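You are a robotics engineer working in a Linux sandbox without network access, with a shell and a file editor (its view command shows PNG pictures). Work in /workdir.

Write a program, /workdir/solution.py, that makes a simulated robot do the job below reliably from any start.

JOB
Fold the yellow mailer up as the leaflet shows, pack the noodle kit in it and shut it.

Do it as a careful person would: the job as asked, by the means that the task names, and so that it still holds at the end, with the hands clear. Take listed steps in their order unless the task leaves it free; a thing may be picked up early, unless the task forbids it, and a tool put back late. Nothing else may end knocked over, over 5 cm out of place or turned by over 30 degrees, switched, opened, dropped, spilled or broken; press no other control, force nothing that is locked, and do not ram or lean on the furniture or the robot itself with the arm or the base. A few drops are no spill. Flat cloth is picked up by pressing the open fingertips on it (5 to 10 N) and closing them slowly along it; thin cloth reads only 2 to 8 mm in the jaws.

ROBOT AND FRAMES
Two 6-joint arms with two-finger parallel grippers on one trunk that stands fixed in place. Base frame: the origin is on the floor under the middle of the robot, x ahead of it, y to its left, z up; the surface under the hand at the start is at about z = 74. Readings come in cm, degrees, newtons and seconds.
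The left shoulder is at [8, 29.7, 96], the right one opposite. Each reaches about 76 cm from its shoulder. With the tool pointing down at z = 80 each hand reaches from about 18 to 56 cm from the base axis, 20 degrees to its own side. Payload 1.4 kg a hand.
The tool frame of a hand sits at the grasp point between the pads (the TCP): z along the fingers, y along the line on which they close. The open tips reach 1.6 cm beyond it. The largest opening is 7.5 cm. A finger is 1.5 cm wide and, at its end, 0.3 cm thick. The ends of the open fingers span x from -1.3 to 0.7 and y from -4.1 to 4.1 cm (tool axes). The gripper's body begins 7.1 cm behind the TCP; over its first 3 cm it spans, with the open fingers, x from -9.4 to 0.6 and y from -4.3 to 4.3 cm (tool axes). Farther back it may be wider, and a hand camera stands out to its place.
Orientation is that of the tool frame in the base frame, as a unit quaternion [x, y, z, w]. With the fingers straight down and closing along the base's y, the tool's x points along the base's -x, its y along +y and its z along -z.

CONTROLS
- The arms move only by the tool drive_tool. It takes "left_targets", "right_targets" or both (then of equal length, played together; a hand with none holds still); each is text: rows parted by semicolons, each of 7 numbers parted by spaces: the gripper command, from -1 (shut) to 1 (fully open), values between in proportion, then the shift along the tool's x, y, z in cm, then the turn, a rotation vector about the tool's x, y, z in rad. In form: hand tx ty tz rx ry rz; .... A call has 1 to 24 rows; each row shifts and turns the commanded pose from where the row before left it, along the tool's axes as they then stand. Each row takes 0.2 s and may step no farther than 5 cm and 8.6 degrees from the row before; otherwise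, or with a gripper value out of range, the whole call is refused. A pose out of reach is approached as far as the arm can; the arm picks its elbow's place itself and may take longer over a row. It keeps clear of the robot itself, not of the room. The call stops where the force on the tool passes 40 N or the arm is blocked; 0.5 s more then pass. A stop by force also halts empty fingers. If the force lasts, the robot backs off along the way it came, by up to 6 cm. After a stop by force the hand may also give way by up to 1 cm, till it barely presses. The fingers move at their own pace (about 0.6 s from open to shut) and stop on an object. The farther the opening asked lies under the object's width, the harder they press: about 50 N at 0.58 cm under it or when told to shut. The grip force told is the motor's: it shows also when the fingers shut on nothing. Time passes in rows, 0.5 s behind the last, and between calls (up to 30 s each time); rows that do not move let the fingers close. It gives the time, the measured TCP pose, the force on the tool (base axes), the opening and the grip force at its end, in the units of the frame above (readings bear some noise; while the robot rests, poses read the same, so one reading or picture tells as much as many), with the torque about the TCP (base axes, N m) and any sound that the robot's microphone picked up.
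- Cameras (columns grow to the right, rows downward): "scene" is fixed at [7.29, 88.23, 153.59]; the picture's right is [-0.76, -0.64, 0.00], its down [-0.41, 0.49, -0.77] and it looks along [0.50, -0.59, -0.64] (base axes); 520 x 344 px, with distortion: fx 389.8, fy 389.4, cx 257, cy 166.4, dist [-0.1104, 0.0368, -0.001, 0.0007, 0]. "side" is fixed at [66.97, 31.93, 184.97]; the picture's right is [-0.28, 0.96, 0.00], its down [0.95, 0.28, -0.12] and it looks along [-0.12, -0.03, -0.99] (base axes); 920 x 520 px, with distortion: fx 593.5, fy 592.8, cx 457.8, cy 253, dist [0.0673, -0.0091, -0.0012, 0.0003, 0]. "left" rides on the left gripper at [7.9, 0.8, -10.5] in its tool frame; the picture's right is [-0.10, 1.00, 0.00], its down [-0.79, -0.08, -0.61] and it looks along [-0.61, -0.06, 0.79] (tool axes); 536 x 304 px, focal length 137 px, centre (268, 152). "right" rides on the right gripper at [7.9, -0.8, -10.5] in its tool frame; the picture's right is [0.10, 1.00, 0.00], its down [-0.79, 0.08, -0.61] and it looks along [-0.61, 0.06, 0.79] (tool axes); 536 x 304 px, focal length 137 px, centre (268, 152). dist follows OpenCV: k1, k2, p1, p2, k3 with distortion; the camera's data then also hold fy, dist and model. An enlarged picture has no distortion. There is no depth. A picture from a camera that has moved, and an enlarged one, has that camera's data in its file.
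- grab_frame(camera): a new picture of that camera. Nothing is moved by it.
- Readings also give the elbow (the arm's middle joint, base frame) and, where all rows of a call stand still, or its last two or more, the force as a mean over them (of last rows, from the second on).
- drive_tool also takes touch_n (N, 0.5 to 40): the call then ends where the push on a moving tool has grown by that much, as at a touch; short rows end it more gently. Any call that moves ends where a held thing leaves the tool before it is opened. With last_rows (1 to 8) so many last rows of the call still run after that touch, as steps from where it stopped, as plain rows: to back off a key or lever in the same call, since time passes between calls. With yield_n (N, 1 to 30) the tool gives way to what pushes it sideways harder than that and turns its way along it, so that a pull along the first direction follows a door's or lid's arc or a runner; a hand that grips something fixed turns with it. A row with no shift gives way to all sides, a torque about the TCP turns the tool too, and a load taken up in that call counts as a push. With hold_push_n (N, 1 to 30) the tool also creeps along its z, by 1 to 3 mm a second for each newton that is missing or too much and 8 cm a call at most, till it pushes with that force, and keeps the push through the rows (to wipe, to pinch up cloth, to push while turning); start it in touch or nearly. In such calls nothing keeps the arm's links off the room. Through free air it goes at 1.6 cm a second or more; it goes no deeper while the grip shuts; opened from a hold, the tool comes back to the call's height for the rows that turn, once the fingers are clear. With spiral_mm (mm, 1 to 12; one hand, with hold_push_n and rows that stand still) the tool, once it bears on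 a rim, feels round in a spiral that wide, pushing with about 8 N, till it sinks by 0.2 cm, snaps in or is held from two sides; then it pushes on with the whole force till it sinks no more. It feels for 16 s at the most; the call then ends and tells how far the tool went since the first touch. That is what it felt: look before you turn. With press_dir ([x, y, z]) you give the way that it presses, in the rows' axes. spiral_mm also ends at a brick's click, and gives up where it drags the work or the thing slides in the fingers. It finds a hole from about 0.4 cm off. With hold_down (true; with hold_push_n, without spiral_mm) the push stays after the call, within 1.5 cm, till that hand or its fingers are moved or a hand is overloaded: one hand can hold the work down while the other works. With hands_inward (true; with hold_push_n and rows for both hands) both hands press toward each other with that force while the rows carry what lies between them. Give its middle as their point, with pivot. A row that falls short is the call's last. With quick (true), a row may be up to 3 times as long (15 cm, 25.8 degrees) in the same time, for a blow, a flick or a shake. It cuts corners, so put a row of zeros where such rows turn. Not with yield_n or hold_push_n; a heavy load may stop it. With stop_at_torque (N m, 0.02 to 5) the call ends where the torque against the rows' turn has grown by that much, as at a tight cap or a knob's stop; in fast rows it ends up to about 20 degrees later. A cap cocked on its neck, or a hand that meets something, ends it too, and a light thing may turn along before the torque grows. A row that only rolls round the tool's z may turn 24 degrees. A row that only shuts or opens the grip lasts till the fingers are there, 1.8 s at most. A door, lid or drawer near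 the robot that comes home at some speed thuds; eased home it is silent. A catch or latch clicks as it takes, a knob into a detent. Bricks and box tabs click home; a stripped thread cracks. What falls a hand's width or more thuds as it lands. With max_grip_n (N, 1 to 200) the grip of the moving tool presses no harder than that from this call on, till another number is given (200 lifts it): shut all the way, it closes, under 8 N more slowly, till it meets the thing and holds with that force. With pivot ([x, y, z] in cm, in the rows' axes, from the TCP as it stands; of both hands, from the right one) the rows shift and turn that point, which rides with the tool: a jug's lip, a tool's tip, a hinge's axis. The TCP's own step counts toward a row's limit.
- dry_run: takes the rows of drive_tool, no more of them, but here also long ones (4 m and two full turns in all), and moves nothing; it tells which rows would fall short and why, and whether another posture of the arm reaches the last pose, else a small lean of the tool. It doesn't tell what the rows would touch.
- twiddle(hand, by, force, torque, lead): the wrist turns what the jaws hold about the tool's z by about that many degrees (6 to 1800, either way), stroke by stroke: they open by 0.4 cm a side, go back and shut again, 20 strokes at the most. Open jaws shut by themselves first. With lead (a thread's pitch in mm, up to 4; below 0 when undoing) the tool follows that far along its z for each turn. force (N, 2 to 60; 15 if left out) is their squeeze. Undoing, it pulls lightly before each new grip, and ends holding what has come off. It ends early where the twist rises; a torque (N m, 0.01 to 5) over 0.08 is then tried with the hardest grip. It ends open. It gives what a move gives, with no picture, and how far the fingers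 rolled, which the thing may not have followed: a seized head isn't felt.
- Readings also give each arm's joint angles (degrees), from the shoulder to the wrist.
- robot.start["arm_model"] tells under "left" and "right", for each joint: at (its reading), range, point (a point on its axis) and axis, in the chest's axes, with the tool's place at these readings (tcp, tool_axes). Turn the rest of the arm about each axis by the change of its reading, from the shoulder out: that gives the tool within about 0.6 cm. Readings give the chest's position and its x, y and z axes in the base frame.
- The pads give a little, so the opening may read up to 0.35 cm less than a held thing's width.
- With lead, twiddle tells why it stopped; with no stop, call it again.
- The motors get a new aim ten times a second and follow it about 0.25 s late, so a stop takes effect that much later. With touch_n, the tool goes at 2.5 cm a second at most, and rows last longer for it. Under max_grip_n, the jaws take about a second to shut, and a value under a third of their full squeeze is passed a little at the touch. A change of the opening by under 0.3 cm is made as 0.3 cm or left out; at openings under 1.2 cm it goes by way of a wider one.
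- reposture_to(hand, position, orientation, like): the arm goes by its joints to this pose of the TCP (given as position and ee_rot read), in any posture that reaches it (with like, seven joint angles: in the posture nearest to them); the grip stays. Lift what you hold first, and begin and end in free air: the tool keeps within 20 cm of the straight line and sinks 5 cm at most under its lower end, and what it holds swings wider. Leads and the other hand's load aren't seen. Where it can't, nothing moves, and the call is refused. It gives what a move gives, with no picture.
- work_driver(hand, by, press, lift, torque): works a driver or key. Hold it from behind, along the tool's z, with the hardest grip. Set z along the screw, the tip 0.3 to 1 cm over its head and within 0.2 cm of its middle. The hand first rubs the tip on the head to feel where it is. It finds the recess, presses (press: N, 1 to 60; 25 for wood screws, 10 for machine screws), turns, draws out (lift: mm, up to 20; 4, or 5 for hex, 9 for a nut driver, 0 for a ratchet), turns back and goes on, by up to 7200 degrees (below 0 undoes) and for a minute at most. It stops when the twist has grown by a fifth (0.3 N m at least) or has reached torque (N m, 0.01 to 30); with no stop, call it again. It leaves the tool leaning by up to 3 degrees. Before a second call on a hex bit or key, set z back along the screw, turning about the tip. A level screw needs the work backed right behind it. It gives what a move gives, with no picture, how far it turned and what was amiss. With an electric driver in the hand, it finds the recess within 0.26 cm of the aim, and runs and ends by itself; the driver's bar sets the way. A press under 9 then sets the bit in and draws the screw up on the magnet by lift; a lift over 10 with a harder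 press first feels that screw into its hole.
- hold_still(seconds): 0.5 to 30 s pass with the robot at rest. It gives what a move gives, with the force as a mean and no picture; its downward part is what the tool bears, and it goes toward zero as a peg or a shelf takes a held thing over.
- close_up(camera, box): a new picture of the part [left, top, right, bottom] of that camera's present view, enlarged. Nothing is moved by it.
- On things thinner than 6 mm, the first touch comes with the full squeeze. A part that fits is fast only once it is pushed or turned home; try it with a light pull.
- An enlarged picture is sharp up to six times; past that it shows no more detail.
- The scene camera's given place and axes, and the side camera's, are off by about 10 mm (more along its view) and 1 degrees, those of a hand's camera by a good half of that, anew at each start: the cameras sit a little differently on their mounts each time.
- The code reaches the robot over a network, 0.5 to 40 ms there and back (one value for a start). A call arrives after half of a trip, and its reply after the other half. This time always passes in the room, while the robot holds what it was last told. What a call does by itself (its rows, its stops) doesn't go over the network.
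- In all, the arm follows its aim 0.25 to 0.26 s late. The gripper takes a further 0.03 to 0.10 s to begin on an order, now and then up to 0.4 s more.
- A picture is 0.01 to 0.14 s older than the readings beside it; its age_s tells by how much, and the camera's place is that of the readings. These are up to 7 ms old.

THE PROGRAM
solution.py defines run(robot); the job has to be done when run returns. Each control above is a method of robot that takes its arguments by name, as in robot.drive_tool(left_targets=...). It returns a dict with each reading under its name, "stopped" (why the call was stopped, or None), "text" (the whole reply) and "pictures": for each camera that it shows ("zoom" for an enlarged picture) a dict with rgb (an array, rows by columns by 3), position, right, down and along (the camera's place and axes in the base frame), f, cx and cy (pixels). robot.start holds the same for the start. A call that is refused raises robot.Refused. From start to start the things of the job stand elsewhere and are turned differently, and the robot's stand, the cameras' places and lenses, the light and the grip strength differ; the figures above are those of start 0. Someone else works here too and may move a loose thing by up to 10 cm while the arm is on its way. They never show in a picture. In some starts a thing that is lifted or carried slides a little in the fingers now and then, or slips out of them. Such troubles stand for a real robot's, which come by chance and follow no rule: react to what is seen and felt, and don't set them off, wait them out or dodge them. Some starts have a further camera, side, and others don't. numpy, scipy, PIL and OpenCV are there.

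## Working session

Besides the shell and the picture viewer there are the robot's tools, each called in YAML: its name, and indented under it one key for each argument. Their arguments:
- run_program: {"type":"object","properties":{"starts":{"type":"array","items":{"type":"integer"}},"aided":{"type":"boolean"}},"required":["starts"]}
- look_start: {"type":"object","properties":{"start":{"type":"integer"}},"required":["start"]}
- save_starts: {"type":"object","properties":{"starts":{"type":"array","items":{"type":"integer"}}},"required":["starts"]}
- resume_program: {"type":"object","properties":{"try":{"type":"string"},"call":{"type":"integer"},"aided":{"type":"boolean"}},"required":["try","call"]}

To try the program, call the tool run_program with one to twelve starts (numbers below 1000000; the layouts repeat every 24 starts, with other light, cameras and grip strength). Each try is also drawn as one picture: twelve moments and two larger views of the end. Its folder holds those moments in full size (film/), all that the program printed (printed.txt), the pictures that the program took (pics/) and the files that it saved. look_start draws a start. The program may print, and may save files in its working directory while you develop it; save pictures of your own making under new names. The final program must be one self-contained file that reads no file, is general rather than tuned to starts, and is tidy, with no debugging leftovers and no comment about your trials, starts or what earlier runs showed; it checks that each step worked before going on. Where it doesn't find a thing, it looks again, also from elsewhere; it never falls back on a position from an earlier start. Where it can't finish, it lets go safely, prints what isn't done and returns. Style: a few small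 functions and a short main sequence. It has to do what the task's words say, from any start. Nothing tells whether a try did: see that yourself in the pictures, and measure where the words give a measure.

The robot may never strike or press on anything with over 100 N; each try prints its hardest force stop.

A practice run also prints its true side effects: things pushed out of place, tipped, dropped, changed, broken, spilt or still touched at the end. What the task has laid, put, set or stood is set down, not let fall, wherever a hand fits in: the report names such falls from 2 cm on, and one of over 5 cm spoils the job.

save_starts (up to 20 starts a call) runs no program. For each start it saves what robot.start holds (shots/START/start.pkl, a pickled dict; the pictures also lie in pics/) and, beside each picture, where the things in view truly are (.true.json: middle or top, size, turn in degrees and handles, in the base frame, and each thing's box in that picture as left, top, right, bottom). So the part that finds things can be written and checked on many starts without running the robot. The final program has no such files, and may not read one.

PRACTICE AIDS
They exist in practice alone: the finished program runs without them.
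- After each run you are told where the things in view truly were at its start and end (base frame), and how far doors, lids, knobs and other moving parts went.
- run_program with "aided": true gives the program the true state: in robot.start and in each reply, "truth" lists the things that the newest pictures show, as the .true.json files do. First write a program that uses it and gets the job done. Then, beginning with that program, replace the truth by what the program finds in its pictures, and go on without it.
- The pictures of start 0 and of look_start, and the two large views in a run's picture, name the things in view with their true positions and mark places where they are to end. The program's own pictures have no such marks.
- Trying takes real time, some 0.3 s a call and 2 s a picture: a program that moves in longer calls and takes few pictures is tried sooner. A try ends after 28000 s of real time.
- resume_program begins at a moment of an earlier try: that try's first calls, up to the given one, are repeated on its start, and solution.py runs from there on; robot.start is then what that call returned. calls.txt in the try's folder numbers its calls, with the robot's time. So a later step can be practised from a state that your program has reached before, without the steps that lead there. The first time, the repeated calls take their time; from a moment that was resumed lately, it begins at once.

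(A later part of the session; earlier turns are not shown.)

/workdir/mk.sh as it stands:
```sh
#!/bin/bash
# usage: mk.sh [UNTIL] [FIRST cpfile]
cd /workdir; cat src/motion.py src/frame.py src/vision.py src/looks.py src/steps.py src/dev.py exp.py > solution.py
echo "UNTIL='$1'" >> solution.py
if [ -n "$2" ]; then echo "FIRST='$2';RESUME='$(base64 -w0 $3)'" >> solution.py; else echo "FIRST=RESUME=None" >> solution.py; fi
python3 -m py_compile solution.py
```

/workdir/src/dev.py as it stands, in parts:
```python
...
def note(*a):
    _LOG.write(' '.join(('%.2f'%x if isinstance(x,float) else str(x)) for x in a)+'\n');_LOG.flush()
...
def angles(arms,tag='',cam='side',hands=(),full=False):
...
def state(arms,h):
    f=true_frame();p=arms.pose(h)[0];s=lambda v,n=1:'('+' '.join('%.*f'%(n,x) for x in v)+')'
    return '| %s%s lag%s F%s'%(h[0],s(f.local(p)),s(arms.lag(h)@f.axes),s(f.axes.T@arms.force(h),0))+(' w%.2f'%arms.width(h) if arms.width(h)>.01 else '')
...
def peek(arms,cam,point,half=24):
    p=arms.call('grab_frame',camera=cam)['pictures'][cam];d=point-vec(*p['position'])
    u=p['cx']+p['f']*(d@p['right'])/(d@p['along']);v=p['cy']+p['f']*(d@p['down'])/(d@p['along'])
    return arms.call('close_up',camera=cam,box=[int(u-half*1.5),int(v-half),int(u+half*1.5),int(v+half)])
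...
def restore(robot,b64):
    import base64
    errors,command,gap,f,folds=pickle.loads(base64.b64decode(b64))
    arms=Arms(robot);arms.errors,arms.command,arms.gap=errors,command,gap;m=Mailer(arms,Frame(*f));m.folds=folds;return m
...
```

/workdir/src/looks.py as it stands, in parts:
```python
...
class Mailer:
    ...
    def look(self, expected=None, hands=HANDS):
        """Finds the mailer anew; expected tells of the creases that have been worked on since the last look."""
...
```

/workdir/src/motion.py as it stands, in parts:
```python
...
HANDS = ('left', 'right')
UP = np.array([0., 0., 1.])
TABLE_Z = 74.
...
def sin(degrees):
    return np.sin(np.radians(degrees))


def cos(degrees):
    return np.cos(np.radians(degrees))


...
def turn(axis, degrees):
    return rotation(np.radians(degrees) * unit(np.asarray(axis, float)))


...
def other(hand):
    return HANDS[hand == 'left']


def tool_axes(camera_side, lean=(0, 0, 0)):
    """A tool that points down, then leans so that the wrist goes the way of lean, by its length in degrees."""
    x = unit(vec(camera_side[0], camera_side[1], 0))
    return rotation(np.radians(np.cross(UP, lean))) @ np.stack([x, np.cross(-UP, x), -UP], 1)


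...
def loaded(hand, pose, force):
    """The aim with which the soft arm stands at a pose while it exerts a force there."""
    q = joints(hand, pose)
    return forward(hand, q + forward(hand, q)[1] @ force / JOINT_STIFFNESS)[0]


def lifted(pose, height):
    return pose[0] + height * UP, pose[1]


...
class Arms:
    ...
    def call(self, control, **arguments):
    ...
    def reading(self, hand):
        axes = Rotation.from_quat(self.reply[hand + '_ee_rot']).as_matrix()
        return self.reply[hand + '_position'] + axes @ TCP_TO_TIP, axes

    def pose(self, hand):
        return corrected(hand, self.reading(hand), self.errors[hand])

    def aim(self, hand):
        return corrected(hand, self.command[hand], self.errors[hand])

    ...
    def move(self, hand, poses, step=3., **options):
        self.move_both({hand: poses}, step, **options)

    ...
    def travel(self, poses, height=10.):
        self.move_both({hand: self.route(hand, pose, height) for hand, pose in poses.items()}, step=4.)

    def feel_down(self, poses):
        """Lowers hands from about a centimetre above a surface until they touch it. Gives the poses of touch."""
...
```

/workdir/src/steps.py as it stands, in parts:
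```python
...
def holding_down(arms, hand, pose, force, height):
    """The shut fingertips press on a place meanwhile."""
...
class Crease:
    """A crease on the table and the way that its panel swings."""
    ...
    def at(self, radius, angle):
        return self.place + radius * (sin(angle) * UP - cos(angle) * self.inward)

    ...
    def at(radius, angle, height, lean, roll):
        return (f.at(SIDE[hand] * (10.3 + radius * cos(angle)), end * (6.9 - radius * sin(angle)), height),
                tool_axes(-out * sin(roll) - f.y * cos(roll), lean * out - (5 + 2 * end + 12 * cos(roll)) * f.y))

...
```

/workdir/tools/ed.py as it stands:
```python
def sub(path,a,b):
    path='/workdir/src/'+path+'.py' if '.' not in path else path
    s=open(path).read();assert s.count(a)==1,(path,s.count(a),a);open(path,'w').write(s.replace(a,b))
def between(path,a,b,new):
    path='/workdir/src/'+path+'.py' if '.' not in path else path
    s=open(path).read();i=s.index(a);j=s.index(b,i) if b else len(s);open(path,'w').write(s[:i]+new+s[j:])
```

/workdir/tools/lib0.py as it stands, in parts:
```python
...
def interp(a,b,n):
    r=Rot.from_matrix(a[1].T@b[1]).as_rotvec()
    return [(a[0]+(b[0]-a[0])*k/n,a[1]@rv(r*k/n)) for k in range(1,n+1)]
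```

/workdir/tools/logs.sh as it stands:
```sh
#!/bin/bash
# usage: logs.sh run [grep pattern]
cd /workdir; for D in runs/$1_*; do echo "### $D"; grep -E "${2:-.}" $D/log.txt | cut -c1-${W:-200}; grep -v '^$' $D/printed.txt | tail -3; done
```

resume_program:
  try: "092_start5"
  call: 144
  aided: true

```text
start 5: the program ran to its end; ended at 408 s after 90 calls; force stops 0; side effects: kit is still touched; picture: runs/096_start5/film.png
truly, at the start (base frame, cm): yellow mailer middle [47.0, 17.9, 74.1], turned -79.0 degrees; noodle kit middle [55.2, -10.6, 76.0], turned 151.0 degrees; yellow mailer inside top [47.4, 18.0, 74.2], turned -79.0 degrees; yellow mailer left front ear middle [35.0, 29.1, 74.1], turned to -0.0 degrees (shut 90.0, open 0.0); yellow mailer front wall middle [37.5, 16.0, 74.1], turned to 0.0 degrees (shut 90.0, open 0.0); yellow mailer left outer wall middle [44.3, 31.4, 74.1], turned to 0.0 degrees (shut 90.0, open 0.0); yellow mailer left wall top middle [43.6, 34.6, 74.1], turned to 0.0 degrees (shut 90.0, open 0.0); yellow mailer left inner wall middle [43.0, 37.9, 74.1], turned to 0.0 degrees (shut 90.0, open 0.0); yellow mailer right front ear middle [40.3, 3.0, 74.1], turned to -0.0 degrees (shut 90.0, open 0.0); yellow mailer left back ear middle [53.7, 32.9, 74.1], turned to 0.0 degrees (shut 90.0, open 0.0); yellow mailer back wall middle [56.5, 19.9, 74.1], turned to -0.0 degrees (shut 90.0, open 0.0); yellow mailer right outer wall middle [49.7, 4.5, 74.1], turned to 0.0 degrees (shut 90.0, open 0.0); yellow mailer right wall top middle [50.4, 1.3, 74.1], turned to -0.0 degrees (shut 90.0, open 0.0); yellow mailer right back ear middle [59.0, 6.8, 74.1], turned to 0.0 degrees (shut 90.0, open 0.0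); yellow mailer right inner wall middle [51.0, -2.0, 74.1], turned to -0.0 degrees (shut 90.0, open 0.0); yellow mailer left lid wing middle [63.7, 33.7, 74.1], turned to 0.0 degrees (shut 90.0, open 0.0)
truly, at the end (base frame, cm): yellow mailer middle [41.2, 3.0, 74.1], turned -2.0 degrees; noodle kit middle [62.4, -25.1, 75.9], turned -175.0 degrees; yellow mailer inside top [41.2, 3.4, 74.2], turned -2.0 degrees; yellow mailer front wall middle [40.9, -6.6, 74.1], turned to 0.8 degrees (shut 90.0, open 0.0); yellow mailer back wall middle [41.5, 12.7, 74.1], turned to 0.0 degrees (shut 90.0, open 0.0); yellow mailer right front ear middle [54.2, -6.9, 74.1], turned to 0.2 degrees (shut 90.0, open 0.0); yellow mailer right outer wall middle [54.9, 2.6, 74.1], turned to 0.0 degrees (shut 90.0, open 0.0); yellow mailer left outer wall middle [27.5, 3.4, 74.1], turned to 0.2 degrees (shut 90.0, open 0.0); yellow mailer right back ear middle [54.8, 12.2, 74.1], turned to 0.3 degrees (shut 90.0, open 0.0); yellow mailer left front ear middle [27.6, -6.1, 74.2], turned to 0.4 degrees (shut 90.0, open 0.0); yellow mailer right wall top middle [58.2, 2.5, 74.1], turned to 0.1 degrees (shut 90.0, open 0.0); yellow mailer left back ear middle [28.2, 13.0, 74.1], turned to 0.4 degrees (shut 90.0, open 0.0); yellow mailer left wall top middle [24.2, 3.5, 74.1], turned to -0.1 degrees (shut 90.0, open 0.0); yellow mailer lid middle [41.8, 22.3, 74.1], turned to -0.0 degrees (shut 90.0, open 0.0); yellow mailer right inner wall middle [61.5, 2.4, 74.1], turned to -0.0 degrees (shut 90.0, open 0.0); yellow mailer left inner wall middle [20.9, 3.6, 74.1], turned to -0.0 degrees (shut 90.0, open 0.0)
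truly, parts that move: yellow mailer left front ear turns from 90 (shut) to 0 (open) degrees: -0 at the start, -0 to 0.5 on the way, 0.4 at the end; yellow mailer front wall turns from 90 (shut) to 0 (open) degrees: 0 at the start, 0 to 1 on the way, 0.8 at the end; yellow mailer left outer wall turns from 90 (shut) to 0 (open) degrees: 0 at the start, 0 to 0.3 on the way, 0.2 at the end; yellow mailer left wall top turns from 90 (shut) to 0 (open) degrees: 0 at the start, -0.1 to 0 on the way, -0.1 at the end; yellow mailer left inner wall turns from 90 (shut) to 0 (open) degrees: 0 at the start, 0 to 0 on the way, -0 at the end; yellow mailer right front ear turns from 90 (shut) to 0 (open) degrees: -0 at the start, -0 to 0.3 on the way, 0.2 at the end; yellow mailer left back ear turns from 90 (shut) to 0 (open) degrees: 0 at the start, 0 to 0.4 on the way, 0.4 at the end; yellow mailer back wall turns from 90 (shut) to 0 (open) degrees: -0 at the start, -0 to 0.2 on the way, 0 at the end
```

```bash
cd /workdir && W=170 tools/logs.sh 096
```

```text
### runs/096_start5
touch right 0.37
#16 pried table 0.11 edge 0.04: M(41.2 0.9 -2 0) li=4 tu=6  | l(0.3 31.2 2.2) lag(-0.2 -3.2 -0.1) F(-1 9 -1)
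#19 swept: li=-0  | l(-0.1 4.4 3.8) lag(-0.0 0.1 -0.0) F(-1 0 -0)
#26 over 148 tip 147:  | l(-0.0 2.9 2.4) lag(-0.1 0.1 -0.1) F(-0 -0 0)
#33 LOOK 0.86 (41.0 1.0 358) err(-0.2 0.1 -0.4)
== back @33 t=334
touch left 0.81
#50 pried table -0.04 edge 3.01: M(41.2 2.3 -2 0)  | r(3.3 -10.8 1.9) lag(0.0 0.2 0.1) F(-0 -0 0)
#60 pried table -0.04 edge 2.82: M(41.2 2.6 -2 0)  | r(3.0 -11.3 1.9) lag(0.3 0.6 0.1) F(0 1 -1)
#70 pried table -0.02 edge 2.99:  | r(3.1 -11.2 1.8) lag(0.2 0.4 0.1) F(0 1 -1)
#80 pried table -0.02 edge 2.39:  | r(3.0 -11.8 1.9) lag(0.3 0.8 0.1) F(-0 0 -1)
#90 pried table 0.00 edge 3.43: M(41.2 3.0 -2 0)  | r(3.0 -11.1 1.8) lag(0.3 0.4 0.2) F(1 0 -0)
TROUBLE a flat panel would not come up
```

```bash
cd /workdir && grep -n "def pry" -A75 src/old/steps_089.py | head -130
```

```text
45:def pry(arms, hand, crease, width, back=0):
46-    """Raises a flat panel by 2 cm: the fingertips push against its edge and carry it up."""
47-    along, inward = crease.along, crease.inward
48-    for twist, tilt, lean, push in PRIES:
49-        axes = tool_axes(along * cos(twist) + inward * sin(twist), (tilt + back) * along - lean * inward)
50-        outside = crease.at(width + 1.8, 0)
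51-        arms.gap[hand] = 0
52-        arms.travel({hand: (outside + 2 * UP, axes)}, 4)
53-        crease.place[2] = outside[2] = arms.feel_down({hand: (outside + UP, axes)})[hand][0][2]
54-        arc = lambda heights: [(crease.at(width, np.degrees(np.arcsin(h / width))) + push * inward, axes) for h in heights]
55-        arms.move({hand: [(outside - .6 * UP, axes)] + arc([-.6])}, step=.7)
56-        arms.move({hand: arc(np.r_[np.arange(-.4, 1.1, .18), 1.4, 2])})
57-        angles(arms, 'pried', hands=[hand])  #dev
58-        tip = arms.pose(hand)[0]
59-        if (arms.aim[hand][0] - tip) @ inward > 1:
60-            crease.place += ((tip - crease.at(np.sqrt(width ** 2 - 4), 0)) @ inward - .6) * inward
61-            return axes
62-    raise Trouble('a flat panel would not come up')
63-
64-
65-def raise_panel(arms, hand, crease, width, back=0):
66-    """Takes a flat panel up to about 60 degrees by its edge. Gives the tool's orientation."""
67-    for _ in range(3):
68-        flat = pry(arms, hand, crease, width, back)
69-        axes = turn(np.cross(crease.inward, UP), 10) @ flat
70-        arms.move({hand: [(crease.at(width, 21) + 3 * crease.inward, axes)]
71-                   + [(crease.at(width, a) + 2.7 * crease.inward, axes) for a in range(26, 59, 8)]}, step=.5)
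72-        angles(arms, 'raised', hands=[hand])  #dev
73-        if (arms.aim[hand][0] - arms.pose(hand)[0]) @ crease.inward > .7:
74-            return axes
75-    raise Trouble('a panel kept slipping off the fingertips')
76-
77-
78-def get_under(arms, hand, crease, width):
79-    """Lets a raised panel spring back and puts the fingertips under it."""
80-    axes = arms.aim[hand][1]
81-    arms.move({hand: [(crease.at(width, 58) - 1.5 * crease.inward, axes), (crease.at(width + 4, 35), axes),
82-                      (crease.at(width + 3, 9), crease.axes(63)), (crease.at(4.8, 18), crease.axes(63))]}, step=2)
83-    angles(arms, 'under', hands=[hand])  #dev
84-
85-
86-def sweep(arms, hand, crease, stations):
87-    for radius, angle, bend, push, lean in stations:
88-        arms.move({hand: [(crease.beyond(radius, angle, bend) + push * crease.inward, crease.axes(lean))]}, step=1.5)
89-        if VERBOSE: angles(arms, 'r%s a%s' % (radius, angle), hands=[hand])  #dev
90-
91-
92-def overfold(arms, hand, crease, lean):
93-    """Presses a wall far in and keeps it there till the crease has set."""
94-    for angle in range(134, 165, 3):
95-        arms.move({hand: [(crease.at(4.7, angle), crease.axes(lean))]})
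96-        if crease.angle(arms.pose(hand)[0]) > 143:
97-            break
98-    arms.call('hold_still', seconds=25)
99-    angles(arms, 'over %d' % angle, hands=[hand])  #dev
100-
101-
102-def fold_back_wall(arms, f):
103-    touch = hold(arms, 'right', f.at(3, -3.2), tool_axes(-f.x, -40 * f.y), 16)
104-    crease = Crease(f.at(0, 6.6), -f.y)
105-    pry(arms, 'left', crease, 24.7)
106-    sweep(arms, 'left', crease, [(24.7, 5, 10, 2.3, 10), (24.7, 7, 18, 2, 35), (24.7, 9, 30, 1.8, 62), (22, 10, 32, 0, 68),
107-                                 (18, 14, 32, 0, 70), (12, 24, 30, 0, 72), (6, 48, 0, 0, 72), (4.7, 70, 0, 0, 70),
108-                                 (4.7, 90, 0, 0, 65), (4.7, 120, 0, 0, 50)])
109-    overfold(arms, 'left', crease, 26)
110-    arms.move({'left': [(crease.at(4.7, a), crease.axes(min(65, 170 - a))) for a in range(130, 69, -20)]
111-               + [(crease.at(18, 30), crease.axes(60))]}, step=1.5)
112-    angles(arms, 'free', hands=['left'])  #dev
113-    return touch
114-
115-
116-def fold_front_wall(arms, f, held):
117-    over, down = tool_axes(-f.x, -45 * f.x), tool_axes(-f.x, -25 * f.x)
118-    arms.move({'left': [(f.at(-5, 26, 20), over), (f.at(-5, 22, 28), over), (f.at(-5, -1, 28), over), (f.at(-5, 0, 10), down)]}, step=4)
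119-    touch = hold(arms, 'left', f.at(-2.5, 1), down, 14, 2)
120-    let_up(arms, 'right', held, 6)
```

```bash
cd /workdir && ls runs/096_start5/pics runs/096_start5/film | tr '\n' ' '; sed -n 1,3p runs/096_start5/calls.txt | cut -c1-200
```

```text
runs/096_start5/film: 00_0s.png 01_16s.png 02_46s.png 03_66s.png 04_88s.png 05_111s.png 06_157s.png 07_187s.png 08_224s.png 09_267s.png 10_352s.png 11_408s.png  runs/096_start5/pics: 173_right.json 173_right.png 191_side.json 191_side.png 194_side.json 194_side.png 202_side.json 202_side.png 207_scene.json 207_scene.png 208_left.json 208_left.png 209_right.json 209_right.png 227_side.json 227_side.png 238_side.json 238_side.png 248_side.json 248_side.png 259_side.json 259_side.png 269_side.json 269_side.png 1 5.2 s drive_tool
2 5.2 s grab_frame
3 5.3 s grab_frame
```

```bash
cd /workdir && cat > exp.py <<'E'
def trial(arms,hand,crease,width,table,lean0,rows,push=3.2,twist=0,tilt=1,key='lid'):
    along,inward=crease.along,crease.inward
    ax=lambda lean:tool_axes(along*cos(twist)+inward*sin(twist),-lean*inward)@turn((0,1,0),-np.interp(lean,(10,62),(tilt,15)))
    P=lambda r,z,lean:(crease.at(r,0)+(z+table)*UP,ax(lean))
    arms.move(hand,[P(width+1.8,2.5,lean0),P(width+1.8,.5,lean0)],step=2)
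    arms.move(hand,[P(width+1.8,-.6,lean0),P(width-push,-.6,lean0)],step=.7)
    lag=arms.lag(hand)@inward
    arms.move(hand,[P(width-push,h,lean0) for h in np.arange(-.4,.4,.18)]+[P(np.sqrt(width**2-h*h)-p,h,l) for h,l,p in rows],step=1.5)
    arms.call('grab_frame',camera='scene');a=TRUTH[key]['now']
    r='%.1f/%.1f:%d'%(lag,arms.lag(hand)@inward,a+(TRUTH['back']['now'] if key=='lid' else 0))
    arms.move(hand,[P(width-1.5,1.2,60),P(width+2,1.2,55)],step=2)
    return r
def main(robot):
    m=restore(robot,RESUME);arms=m.arms
    for hand in HANDS:
        f=m.look()
        if hand=='left': crease,width,hold,key=Crease(f.at(0,6.6),-f.y),24.7,(f.at(0,-3.2),tool_axes(-f.x,-40*f.y)),'lid'
        else: crease,width,hold,key=Crease(f.at(3.5,-6.6),f.y),6.2,(f.at(2,2.3),tool_axes(-f.x,-45*f.x)),'front'
        with holding_down(arms,other(hand),hold,16,10):
            arms.move(other(hand),[loaded(other(hand),arms.aim(other(hand)),-4*crease.inward)]);angles(arms,'RES braced',hands=[other(hand)])
            o=crease.at(width+1.8,0),tool_axes(crease.along);arms.gap[hand]=0
            arms.travel({hand:lifted(o,2)},4);table=arms.feel_down({hand:lifted(o,1)})[hand][0][2]-TABLE_Z
            S={'A':[(1,10,3.2),(1.5,25,3),(2,45,2.8),(2,62,2.5)],'B':[(.6,20,3.2),(1,40,3),(1.5,62,2.5)],'C':[(1.1,0,3.2),(2,0,3.2),(2,30,3),(2,62,2.5)]}
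            if hand=='right': S={'A':[(.6,10,3.2),(.8,25,3),(1,45,2),(1,62,1.5)],'C':[(1,0,3.2),(1,30,3),(1,62,1.5)]}
            for n,rows in S.items():
                note('RES',hand,n,*[trial(arms,hand,crease,width,table,l,rows,p,key=key) for l,p in((-6,3.2),(-2,3.2),(2,3.2),(-2,2.2))],state(arms,other(hand)))
            angles(arms,'RES end')
E
./mk.sh x x runs/092_start5/cp144.pkl
```

```text
(no output)
```

resume_program:
  try: "092_start5"
  call: 144
  aided: true

```text
start 5: the program ran to its end; ended at 334 s after 42 calls; force stops 1, the hardest at 40 N; side effects: kit is still touched; kit flap is still touched; picture: runs/097_start5/film.png
truly, at the start (base frame, cm): yellow mailer middle [47.0, 17.9, 74.1], turned -79.0 degrees; noodle kit middle [55.2, -10.6, 76.0], turned 151.0 degrees; yellow mailer inside top [47.4, 18.0, 74.2], turned -79.0 degrees; yellow mailer left front ear middle [35.0, 29.1, 74.1], turned to -0.0 degrees (shut 90.0, open 0.0); yellow mailer front wall middle [37.5, 16.0, 74.1], turned to 0.0 degrees (shut 90.0, open 0.0); yellow mailer left outer wall middle [44.3, 31.4, 74.1], turned to 0.0 degrees (shut 90.0, open 0.0); yellow mailer left wall top middle [43.6, 34.6, 74.1], turned to 0.0 degrees (shut 90.0, open 0.0); yellow mailer left inner wall middle [43.0, 37.9, 74.1], turned to 0.0 degrees (shut 90.0, open 0.0); yellow mailer right front ear middle [40.3, 3.0, 74.1], turned to -0.0 degrees (shut 90.0, open 0.0); yellow mailer left back ear middle [53.7, 32.9, 74.1], turned to 0.0 degrees (shut 90.0, open 0.0); yellow mailer back wall middle [56.5, 19.9, 74.1], turned to -0.0 degrees (shut 90.0, open 0.0); yellow mailer right outer wall middle [49.7, 4.5, 74.1], turned to 0.0 degrees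 (shut 90.0, open 0.0); yellow mailer right wall top middle [50.4, 1.3, 74.1], turned to -0.0 degrees (shut 90.0, open 0.0); yellow mailer right back ear middle [59.0, 6.8, 74.1], turned to 0.0 degrees (shut 90.0, open 0.0); yellow mailer right inner wall middle [51.0, -2.0, 74.1], turned to -0.0 degrees (shut 90.0, open 0.0); yellow mailer left lid wing middle [63.7, 33.7, 74.1], turned to 0.0 degrees (shut 90.0, open 0.0)
truly, at the end (base frame, cm): yellow mailer middle [41.1, 0.5, 74.1], turned -3.0 degrees; noodle kit middle [62.4, -25.1, 75.9], turned -175.0 degrees; yellow mailer inside top [41.2, 0.9, 74.2], turned -3.0 degrees; yellow mailer tuck flap middle [42.7, 29.0, 75.2], turned to 1.7 degrees (shut 90.0, open 0.0); yellow mailer front wall middle [40.6, -9.1, 74.1], turned to 0.5 degrees (shut 90.0, open 0.0); yellow mailer lid middle [42.2, 19.8, 74.6], turned to 1.9 degrees (shut 90.0, open 0.0); yellow mailer back wall middle [41.7, 10.2, 74.2], turned to 1.3 degrees (shut 90.0, open 0.0); yellow mailer left outer wall middle [27.5, 1.3, 74.1], turned to 0.2 degrees (shut 90.0, open 0.0); yellow mailer left front ear middle [27.3, -8.3, 74.2], turned to 0.6 degrees (shut 90.0, open 0.0); yellow mailer right outer wall middle [54.8, -0.2, 74.1], turned to 0.1 degrees (shut 90.0, open 0.0); yellow mailer right front ear middle [53.9, -9.7, 74.1], turned to 0.2 degrees (shut 90.0, open 0.0); yellow mailer left lid wing middle [30.1, 20.7, 74.6], turned to 0.2 degrees (shut 90.0, open 0.0); yellow mailer left wall top middle [24.1, 1.5, 74.1], turned to -0.0 degrees (shut 90.0, open 0.0); yellow mailer right wall top middle [58.2, -0.4, 74.1], turned to 0.1 degrees (shut 90.0, open 0.0); yellow mailer right lid wing middle [54.3, 19.4, 74.6], turned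 to 0.4 degrees (shut 90.0, open 0.0); yellow mailer left back ear middle [28.4, 10.8, 74.2], turned to 0.2 degrees (shut 90.0, open 0.0)
truly, parts that move: yellow mailer left front ear turns from 90 (shut) to 0 (open) degrees: -0 at the start, -0 to 0.6 on the way, 0.6 at the end; yellow mailer front wall turns from 90 (shut) to 0 (open) degrees: 0 at the start, 0 to 0.5 on the way, 0.5 at the end; yellow mailer left outer wall turns from 90 (shut) to 0 (open) degrees: 0 at the start, 0 to 0.3 on the way, 0.2 at the end; yellow mailer left wall top turns from 90 (shut) to 0 (open) degrees: 0 at the start, 0 to 0 on the way, -0 at the end; yellow mailer left inner wall turns from 90 (shut) to 0 (open) degrees: 0 at the start, 0 to 0 on the way, 0 at the end; yellow mailer right front ear turns from 90 (shut) to 0 (open) degrees: -0 at the start, -0 to 0.3 on the way, 0.2 at the end; yellow mailer left back ear turns from 90 (shut) to 0 (open) degrees: 0 at the start, 0 to 0.2 on the way, 0.2 at the end; yellow mailer back wall turns from 90 (shut) to 0 (open) degrees: -0 at the start, -0 to 3.6 on the way, 1.3 at the end
```

```bash
cd /workdir && W=170 tools/logs.sh 097
```

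```text
### runs/097_start5
#3 LOOK 0.87 (41.1 0.9 358) err(-0.1 0.1 -0.4)
touch right 0.30
#13 RES braced: M(41.2 1.3 -2 0)  | r(-0.3 -3.4 0.2) lag(-0.2 -1.4 -1.9) F(1 -2 10)
RES left A 3.4/0.0:0 3.4/1.0:6 4.0/1.1:6 2.7/0.6:8 | r(-0.4 -3.3 0.1) lag(-0.1 -1.1 -1.8) F(1 -5 15)
  !#42 stopped in row 18 (left hand): the force on the tool passed its limit at 40 N (the readings are from after the stop); the commanded pose is now the measured one
TROUBLE a hand met something: stopped in row 18 (left hand): the force on the tool passed its limit at 40 N (the readings are from after the stop); the commanded pose is 
```

```bash
cd /workdir && cat > t.py <<'E'
exec(open('tools/ed.py').read())
between('exp.py',"            S={'A'","            for n,rows","""            S={'A':[(1,10,3.2),(1.5,25,2.6),(2.2,45,1.7),(3,62,1)],'C':[(1.1,0,3.2),(2,0,3.2),(2.5,25,2.6),(3,45,1.7),(3,62,1)]}
            if hand=='right': S={'A':[(.6,10,3.2),(.8,25,2.6),(1,45,1.5),(1,62,.7)],'C':[(1,0,3.2),(1,25,2.6),(1,45,1.5),(1,62,.7)]}
""")
sub('exp.py',"((-6,3.2),(-2,3.2),(2,3.2),(-2,2.2))","((-6,3.2),(-2,3.2),(2,3.2),(6,3.2),(-2,2.2),(2,2.2))")
E
python3 t.py; ./mk.sh x x runs/092_start5/cp144.pkl
```

```text
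(no output)
```

resume_program:
  try: "092_start5"
  call: 144
  aided: true

```text
start 5: the program ran to its end; ended at 560 s after 163 calls; force stops 0; side effects: none; picture: runs/098_start5/film.png
truly, at the start (base frame, cm): yellow mailer middle [47.0, 17.9, 74.1], turned -79.0 degrees; noodle kit middle [55.2, -10.6, 76.0], turned 151.0 degrees; yellow mailer inside top [47.4, 18.0, 74.2], turned -79.0 degrees; yellow mailer left front ear middle [35.0, 29.1, 74.1], turned to -0.0 degrees (shut 90.0, open 0.0); yellow mailer front wall middle [37.5, 16.0, 74.1], turned to 0.0 degrees (shut 90.0, open 0.0); yellow mailer left outer wall middle [44.3, 31.4, 74.1], turned to 0.0 degrees (shut 90.0, open 0.0); yellow mailer left wall top middle [43.6, 34.6, 74.1], turned to 0.0 degrees (shut 90.0, open 0.0); yellow mailer left inner wall middle [43.0, 37.9, 74.1], turned to 0.0 degrees (shut 90.0, open 0.0); yellow mailer right front ear middle [40.3, 3.0, 74.1], turned to -0.0 degrees (shut 90.0, open 0.0); yellow mailer left back ear middle [53.7, 32.9, 74.1], turned to 0.0 degrees (shut 90.0, open 0.0); yellow mailer back wall middle [56.5, 19.9, 74.1], turned to -0.0 degrees (shut 90.0, open 0.0); yellow mailer right outer wall middle [49.7, 4.5, 74.1], turned to 0.0 degrees (shut 90.0, open 0.0); yellow mailer right wall top middle [50.4, 1.3, 74.1], turned to -0.0 degrees (shut 90.0, open 0.0); yellow mailer right back ear middle [59.0, 6.8, 74.1], turned to 0.0 degrees (shut 90.0, open 0.0); yellow mailer right inner wall middle [51.0, -2.0, 74.1], turned to -0.0 degrees (shut 90.0, open 0.0); yellow mailer left lid wing middle [63.7, 33.7, 74.1], turned to 0.0 degrees (shut 90.0, open 0.0)
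truly, at the end (base frame, cm): yellow mailer middle [41.4, 2.8, 74.1], turned -3.0 degrees; noodle kit middle [62.4, -25.1, 75.9], turned -175.0 degrees; yellow mailer inside top [41.4, 3.2, 74.2], turned -3.0 degrees; yellow mailer front wall middle [40.9, -6.9, 74.2], turned to 1.1 degrees (shut 90.0, open 0.0); yellow mailer back wall middle [41.8, 12.5, 74.1], turned to -0.0 degrees (shut 90.0, open 0.0); yellow mailer right front ear middle [54.2, -7.3, 74.2], turned to 0.1 degrees (shut 90.0, open 0.0); yellow mailer right outer wall middle [55.1, 2.2, 74.1], turned to 0.0 degrees (shut 90.0, open 0.0); yellow mailer left outer wall middle [27.7, 3.4, 74.1], turned to 0.3 degrees (shut 90.0, open 0.0); yellow mailer right back ear middle [55.1, 11.7, 74.1], turned to 0.2 degrees (shut 90.0, open 0.0); yellow mailer right wall top middle [58.4, 2.0, 74.1], turned to 0.0 degrees (shut 90.0, open 0.0); yellow mailer left back ear middle [28.5, 12.9, 74.1], turned to 0.3 degrees (shut 90.0, open 0.0); yellow mailer left front ear middle [27.7, -6.1, 74.2], turned to 0.4 degrees (shut 90.0, open 0.0); yellow mailer left wall top middle [24.4, 3.6, 74.1], turned to -0.1 degrees (shut 90.0, open 0.0); yellow mailer lid middle [42.3, 22.1, 74.1], turned to -0.0 degrees (shut 90.0, open 0.0); yellow mailer right inner wall middle [61.7, 1.9, 74.1], turned to -0.1 degrees (shut 90.0, open 0.0); yellow mailer left inner wall middle [21.1, 3.7, 74.1], turned to -0.0 degrees (shut 90.0, open 0.0)
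truly, parts that move: yellow mailer left front ear turns from 90 (shut) to 0 (open) degrees: -0 at the start, -0 to 0.4 on the way, 0.4 at the end; yellow mailer front wall turns from 90 (shut) to 0 (open) degrees: 0 at the start, 0 to 1.1 on the way, 1.1 at the end; yellow mailer left outer wall turns from 90 (shut) to 0 (open) degrees: 0 at the start, 0 to 0.3 on the way, 0.3 at the end; yellow mailer left wall top turns from 90 (shut) to 0 (open) degrees: 0 at the start, -0.1 to 0 on the way, -0.1 at the end; yellow mailer left inner wall turns from 90 (shut) to 0 (open) degrees: 0 at the start, 0 to 0 on the way, -0 at the end; yellow mailer right front ear turns from 90 (shut) to 0 (open) degrees: -0 at the start, -0 to 0.3 on the way, 0.1 at the end; yellow mailer left back ear turns from 90 (shut) to 0 (open) degrees: 0 at the start, 0 to 0.3 on the way, 0.3 at the end; yellow mailer back wall turns from 90 (shut) to 0 (open) degrees: -0 at the start, -0 to 4 on the way, -0 at the end
```

```bash
cd /workdir && W=170 tools/logs.sh 098
```

```text
### runs/098_start5
#3 LOOK 0.87 (41.1 0.9 358) err(-0.1 0.1 -0.4)
touch right 0.33
#13 RES braced: M(41.2 1.2 -2 0)  | r(-0.3 -3.3 0.2) lag(-0.2 -1.5 -1.9) F(-0 -2 11)
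RES left A 3.4/0.0:0 3.4/0.5:8 3.9/0.4:8 4.3/0.3:8 2.6/0.3:8 3.5/0.4:8 | r(-0.2 -3.2 0.1) lag(-0.1 -1.3 -1.8) F(1 -4 13)
RES left C 3.4/0.4:8 3.5/0.4:8 3.7/0.4:8 4.4/0.5:7 3.4/0.5:7 3.6/0.5:7 | r(-0.3 -3.2 0.1) lag(-0.1 -1.3 -1.8) F(1 -3 13)
#80 RES end: M(41.1 1.0 -3 0) 
#86 LOOK 0.86 (41.0 1.1 357) err(-0.1 0.1 -0.0)
touch left 0.77
#94 RES braced: M(41.5 0.8 -3 0)  | l(2.0 1.6 0.6) lag(-3.1 1.0 -2.0) F(-0 1 11)
RES right A 2.8/0.1:0 2.5/0.1:0 3.7/0.2:0 4.1/0.2:1 2.5/0.1:0 3.0/0.0:0 | l(2.1 -0.4 0.6) lag(-3.1 1.3 -2.0) F(-0 -0 12)
RES right C 2.2/0.2:0 2.9/0.1:0 2.9/0.1:0 4.1/0.2:0 2.4/0.2:0 3.3/0.2:1 | l(2.1 -0.6 0.5) lag(-3.1 1.3 -2.0) F(-1 0 11)
#162 RES end: M(41.4 2.8 -3 0) 
```

```bash
cd /workdir && cat > exp.py <<'E'
def trial(arms,hand,crease,width,table,lean,push=3.2,twist=0,tilt=1,key='front',gap=0,pics=False):
    along,inward=crease.along,crease.inward
    ax=tool_axes(along*cos(twist)+inward*sin(twist),tilt*along-lean*inward)
    off=gap/2*(sin(lean)*UP+cos(lean)*inward)
    P=lambda r,z:(crease.at(r,0)+(z+table)*UP+off,ax,gap)
    arms.move(hand,[P(width+1.8,2.5),P(width+1.8,.5)],step=2)
    arms.move(hand,[P(width+1.8,-.6),P(width-push,-.6)],step=.7)
    r=[]
    for h in (-.6,-.3,-.1,.1,.3,.5,.8,1.1):
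        arms.move(hand,[P(width-push,h)]);arms.call('grab_frame',camera='scene')
        r.append('z%.2f l%.1f a%.1f'%(arms.pose(hand)[0][2]-TABLE_Z-off[2],arms.lag(hand)@inward,TRUTH[key]['now']))
        if pics and h in(-.6,.3): peek(arms,hand,arms.reading(hand)[0],30)
    note('RES',lean,twist,tilt,gap,'|'.join(r),'tool z',arms.pose(hand)[1][:,2]@np.stack([along,inward],1)*57)
    arms.move(hand,[P(width+2,1.3)],step=2)
def main(robot):
    m=restore(robot,RESUME);arms=m.arms;hand='right'
    f=m.look()
    crease,width,hold,key=Crease(f.at(3.5,-6.6),f.y),6.2,(f.at(3.5,8),tool_axes(f.x,40*f.y)),'front'
    with holding_down(arms,other(hand),hold,16,10):
        o=crease.at(width+1.8,0),tool_axes(crease.along);arms.gap[hand]=0
        arms.travel({hand:lifted(o,2)},4);table=arms.feel_down({hand:lifted(o,1)})[hand][0][2]-TABLE_Z
        for k in (dict(lean=-2,pics=True),dict(lean=4),dict(lean=10),dict(lean=2,twist=90),dict(lean=8,twist=90,tilt=-0),dict(lean=4,twist=30,tilt=10),dict(lean=8,gap=4)):
            trial(arms,hand,crease,width,table,**k)
        angles(arms,'RES end',hands=['left'])
E
./mk.sh x x runs/092_start5/cp144.pkl
```

```text
(no output)
```

resume_program:
  try: "092_start5"
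  call: 144
  aided: true

```text
start 5: the program ran to its end; ended at 267 s after 4 calls; force stops 0; side effects: none; picture: runs/099_start5/film.png
truly, at the start (base frame, cm): yellow mailer middle [47.0, 17.9, 74.1], turned -79.0 degrees; noodle kit middle [55.2, -10.6, 76.0], turned 151.0 degrees; yellow mailer inside top [47.4, 18.0, 74.2], turned -79.0 degrees; yellow mailer left front ear middle [35.0, 29.1, 74.1], turned to -0.0 degrees (shut 90.0, open 0.0); yellow mailer front wall middle [37.5, 16.0, 74.1], turned to 0.0 degrees (shut 90.0, open 0.0); yellow mailer left outer wall middle [44.3, 31.4, 74.1], turned to 0.0 degrees (shut 90.0, open 0.0); yellow mailer left wall top middle [43.6, 34.6, 74.1], turned to 0.0 degrees (shut 90.0, open 0.0); yellow mailer left inner wall middle [43.0, 37.9, 74.1], turned to 0.0 degrees (shut 90.0, open 0.0); yellow mailer right front ear middle [40.3, 3.0, 74.1], turned to -0.0 degrees (shut 90.0, open 0.0); yellow mailer left back ear middle [53.7, 32.9, 74.1], turned to 0.0 degrees (shut 90.0, open 0.0); yellow mailer back wall middle [56.5, 19.9, 74.1], turned to -0.0 degrees (shut 90.0, open 0.0); yellow mailer right outer wall middle [49.7, 4.5, 74.1], turned to 0.0 degrees (shut 90.0, open 0.0); yellow mailer right wall top middle [50.4, 1.3, 74.1], turned to -0.0 degrees (shut 90.0, open 0.0); yellow mailer right back ear middle [59.0, 6.8, 74.1], turned to 0.0 degrees (shut 90.0, open 0.0); yellow mailer right inner wall middle [51.0, -2.0, 74.1], turned to -0.0 degrees (shut 90.0, open 0.0); yellow mailer left lid wing middle [63.7, 33.7, 74.1], turned to 0.0 degrees (shut 90.0, open 0.0)
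truly, at the end (base frame, cm): yellow mailer middle [41.2, 0.8, 74.1], turned -2.0 degrees; noodle kit middle [62.4, -25.1, 75.9], turned -175.0 degrees; yellow mailer inside top [41.2, 1.2, 74.2], turned -2.0 degrees; yellow mailer back wall middle [41.6, 10.5, 74.1], turned to -0.0 degrees (shut 90.0, open 0.0); yellow mailer right back ear middle [54.9, 9.8, 74.1], turned to 0.4 degrees (shut 90.0, open 0.0); yellow mailer lid middle [42.0, 20.1, 74.1], turned to 0.1 degrees (shut 90.0, open 0.0); yellow mailer right lid wing middle [54.1, 19.8, 74.1], turned to 0.4 degrees (shut 90.0, open 0.0); yellow mailer right outer wall middle [54.9, 0.3, 74.1], turned to 0.0 degrees (shut 90.0, open 0.0); yellow mailer left back ear middle [28.3, 10.9, 74.1], turned to 0.2 degrees (shut 90.0, open 0.0); yellow mailer right wall top middle [58.2, 0.1, 74.1], turned to 0.1 degrees (shut 90.0, open 0.0); yellow mailer left lid wing middle [29.9, 20.8, 74.1], turned to 0.2 degrees (shut 90.0, open 0.0); yellow mailer front wall middle [40.8, -8.9, 74.1], turned to -0.0 degrees (shut 90.0, open 0.0); yellow mailer left outer wall middle [27.5, 1.3, 74.1], turned to 0.0 degrees (shut 90.0, open 0.0); yellow mailer right inner wall middle [61.5, 0.0, 74.1], turned to -0.0 degrees (shut 90.0, open 0.0); yellow mailer tuck flap middle [42.3, 29.3, 74.1], turned to 0.0 degrees (shut 90.0, open 0.0); yellow mailer right front ear middle [54.1, -9.3, 74.1], turned to 0.3 degrees (shut 90.0, open 0.0)
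truly, parts that move: yellow mailer left front ear turns from 90 (shut) to 0 (open) degrees: -0 at the start, -0 to 0.3 on the way, 0.3 at the end; yellow mailer front wall turns from 90 (shut) to 0 (open) degrees: 0 at the start, 0 to 0 on the way, -0 at the end; yellow mailer left outer wall turns from 90 (shut) to 0 (open) degrees: 0 at the start, 0 to 0 on the way, 0 at the end; yellow mailer left wall top turns from 90 (shut) to 0 (open) degrees: 0 at the start, 0 to 0 on the way, -0 at the end; yellow mailer left inner wall turns from 90 (shut) to 0 (open) degrees: 0 at the start, 0 to 0 on the way, 0 at the end; yellow mailer right front ear turns from 90 (shut) to 0 (open) degrees: -0 at the start, -0 to 0.3 on the way, 0.3 at the end; yellow mailer left back ear turns from 90 (shut) to 0 (open) degrees: 0 at the start, 0 to 0.2 on the way, 0.2 at the end; yellow mailer back wall turns from 90 (shut) to 0 (open) degrees: -0 at the start, -0 to -0 on the way, -0 at the end
```

```bash
cd /workdir && W=270 tools/logs.sh 099; ls runs/099*/pics | grep zoom
```

```text
### runs/099_start5
#3 LOOK 0.86 (41.1 0.9 358) err(-0.1 0.1 -0.4)
  !slack #3 left 7/8 -46 [-15.  39. 115.  16.  39. 164.] [45.  9. 76.]
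  !slack #4 left 0/1 -46 [-15.  41. 115.  14.  39. 164.] [45.  9. 75.]
TROUBLE a place on the table is out of reach
```

```bash
cd /workdir && sed -i 's/tool_axes(f.x,40\*f.y)/tool_axes(-f.x,40*f.y)/' exp.py && ./mk.sh x x runs/092_start5/cp144.pkl
```

```text
(no output)
```

resume_program:
  try: "092_start5"
  call: 144
  aided: true

```text
start 5: the program ran to its end; ended at 366 s after 156 calls; force stops 0; side effects: none; picture: runs/100_start5/film.png
truly, at the start (base frame, cm): yellow mailer middle [47.0, 17.9, 74.1], turned -79.0 degrees; noodle kit middle [55.2, -10.6, 76.0], turned 151.0 degrees; yellow mailer inside top [47.4, 18.0, 74.2], turned -79.0 degrees; yellow mailer left front ear middle [35.0, 29.1, 74.1], turned to -0.0 degrees (shut 90.0, open 0.0); yellow mailer front wall middle [37.5, 16.0, 74.1], turned to 0.0 degrees (shut 90.0, open 0.0); yellow mailer left outer wall middle [44.3, 31.4, 74.1], turned to 0.0 degrees (shut 90.0, open 0.0); yellow mailer left wall top middle [43.6, 34.6, 74.1], turned to 0.0 degrees (shut 90.0, open 0.0); yellow mailer left inner wall middle [43.0, 37.9, 74.1], turned to 0.0 degrees (shut 90.0, open 0.0); yellow mailer right front ear middle [40.3, 3.0, 74.1], turned to -0.0 degrees (shut 90.0, open 0.0); yellow mailer left back ear middle [53.7, 32.9, 74.1], turned to 0.0 degrees (shut 90.0, open 0.0); yellow mailer back wall middle [56.5, 19.9, 74.1], turned to -0.0 degrees (shut 90.0, open 0.0); yellow mailer right outer wall middle [49.7, 4.5, 74.1], turned to 0.0 degrees (shut 90.0, open 0.0); yellow mailer right wall top middle [50.4, 1.3, 74.1], turned to -0.0 degrees (shut 90.0, open 0.0); yellow mailer right back ear middle [59.0, 6.8, 74.1], turned to 0.0 degrees (shut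 90.0, open 0.0); yellow mailer right inner wall middle [51.0, -2.0, 74.1], turned to -0.0 degrees (shut 90.0, open 0.0); yellow mailer left lid wing middle [63.7, 33.7, 74.1], turned to 0.0 degrees (shut 90.0, open 0.0)
truly, at the end (base frame, cm): yellow mailer middle [41.0, 0.8, 74.1], turned -3.0 degrees; noodle kit middle [62.4, -25.1, 75.9], turned -175.0 degrees; yellow mailer inside top [41.0, 1.2, 74.2], turned -3.0 degrees; yellow mailer front wall middle [40.5, -8.9, 74.1], turned to -0.2 degrees (shut 90.0, open 0.0); yellow mailer back wall middle [41.5, 10.5, 74.1], turned to 0.0 degrees (shut 90.0, open 0.0); yellow mailer right front ear middle [53.8, -9.4, 74.1], turned to 0.2 degrees (shut 90.0, open 0.0); yellow mailer right back ear middle [54.8, 9.7, 74.1], turned to 0.4 degrees (shut 90.0, open 0.0); yellow mailer lid middle [41.9, 20.0, 74.1], turned to 0.0 degrees (shut 90.0, open 0.0); yellow mailer right lid wing middle [54.0, 19.7, 74.1], turned to 0.4 degrees (shut 90.0, open 0.0); yellow mailer right outer wall middle [54.7, 0.1, 74.1], turned to 0.0 degrees (shut 90.0, open 0.0); yellow mailer left front ear middle [27.3, -8.1, 74.1], turned to 0.2 degrees (shut 90.0, open 0.0); yellow mailer right wall top middle [58.0, 0.0, 74.1], turned to 0.1 degrees (shut 90.0, open 0.0); yellow mailer left back ear middle [28.2, 11.0, 74.1], turned to 0.2 degrees (shut 90.0, open 0.0); yellow mailer left lid wing middle [29.9, 20.9, 74.1], turned to 0.2 degrees (shut 90.0, open 0.0); yellow mailer right inner wall middle [61.3, -0.2, 74.1], turned to -0.0 degrees (shut 90.0, open 0.0); yellow mailer left outer wall middle [27.3, 1.4, 74.1], turned to -0.0 degrees (shut 90.0, open 0.0)
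truly, parts that move: yellow mailer left front ear turns from 90 (shut) to 0 (open) degrees: -0 at the start, -0 to 0.3 on the way, 0.2 at the end; yellow mailer front wall turns from 90 (shut) to 0 (open) degrees: 0 at the start, -0.2 to 1.4 on the way, -0.2 at the end; yellow mailer left outer wall turns from 90 (shut) to 0 (open) degrees: 0 at the start, 0 to 0 on the way, -0 at the end; yellow mailer left wall top turns from 90 (shut) to 0 (open) degrees: 0 at the start, 0 to 0 on the way, -0 at the end; yellow mailer left inner wall turns from 90 (shut) to 0 (open) degrees: 0 at the start, 0 to 0 on the way, 0 at the end; yellow mailer right front ear turns from 90 (shut) to 0 (open) degrees: -0 at the start, -0 to 0.3 on the way, 0.2 at the end; yellow mailer left back ear turns from 90 (shut) to 0 (open) degrees: 0 at the start, 0 to 0.2 on the way, 0.2 at the end; yellow mailer back wall turns from 90 (shut) to 0 (open) degrees: -0 at the start, -0 to 1.6 on the way, 0 at the end
```

```bash
cd /workdir && W=270 tools/logs.sh 100; ls runs/100*/pics | grep zoom
```

```text
### runs/100_start5
#3 LOOK 0.87 (41.1 0.9 358) err(-0.1 0.1 -0.4)
touch left 0.43
RES -2 0 1 0 z0.00 l3.4 a-0.0|z0.09 l3.4 a-0.0|z0.22 l3.4 a-0.0|z0.31 l1.9 a-0.0|z0.35 l0.9 a-0.0|z0.44 l0.5 a-0.0|z0.78 l0.4 a-0.0|z1.07 l0.2 a-0.0 tool z [-1.18 -2.57]
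RES 4 0 1 0 z-0.06 l3.4 a-0.1|z-0.02 l3.4 a-0.1|z0.01 l3.4 a-0.1|z0.08 l3.4 a-0.1|z0.13 l3.4 a-0.1|z0.20 l3.4 a-0.1|z0.45 l3.4 a0.4|z0.80 l3.3 a1.2 tool z [-0.92 -3.72]
RES 10 0 1 0 z-0.14 l4.2 a1.1|z-0.06 l3.5 a1.1|z0.01 l3.5 a1.1|z0.04 l3.4 a1.1|z0.07 l3.4 a1.1|z0.10 l3.4 a1.1|z0.35 l3.3 a1.1|z0.64 l3.3 a1.4 tool z [-0.79  2.15]
RES 2 90 1 0 z-0.12 l4.6 a1.1|z-0.09 l4.6 a1.1|z0.01 l3.7 a0.9|z0.05 l3.7 a0.9|z0.07 l3.7 a0.9|z0.10 l3.7 a0.9|z0.22 l3.6 a0.9|z0.40 l3.6 a0.9 tool z [-0.96 -6.89]
RES 8 90 0 0 z-0.25 l4.5 a1.0|z-0.21 l4.5 a1.0|z-0.17 l4.5 a1.0|z-0.12 l3.6 a0.7|z-0.07 l3.6 a0.7|z-0.04 l3.6 a0.7|z0.08 l3.5 a0.7|z0.23 l3.5 a0.7 tool z [ 0.15 -0.88]
RES 4 30 10 0 z-0.09 l4.4 a0.7|z-0.01 l4.5 a0.7|z0.05 l4.2 a0.7|z0.09 l3.4 a0.5|z0.16 l3.4 a0.5|z0.20 l3.4 a0.5|z0.32 l3.4 a0.5|z0.60 l3.4 a0.5 tool z [-10.48  -4.14]
RES 8 0 1 4 z-0.18 l2.9 a0.0|z-0.10 l2.8 a-0.0|z-0.05 l2.8 a-0.0|z-0.01 l2.8 a-0.0|z0.33 l0.6 a-0.2|z0.51 l0.4 a-0.2|z0.80 l0.3 a-0.2|z1.13 l0.3 a-0.2 tool z [-1.2   7.26]
#155 RES end: M(41.0 0.8 -3 0)  | l(3.5 8.4 0.2) lag(-0.4 1.6 -2.2) F(-0 5 16)
198_zoom.json
198_zoom.png
208_zoom.json
208_zoom.png
```

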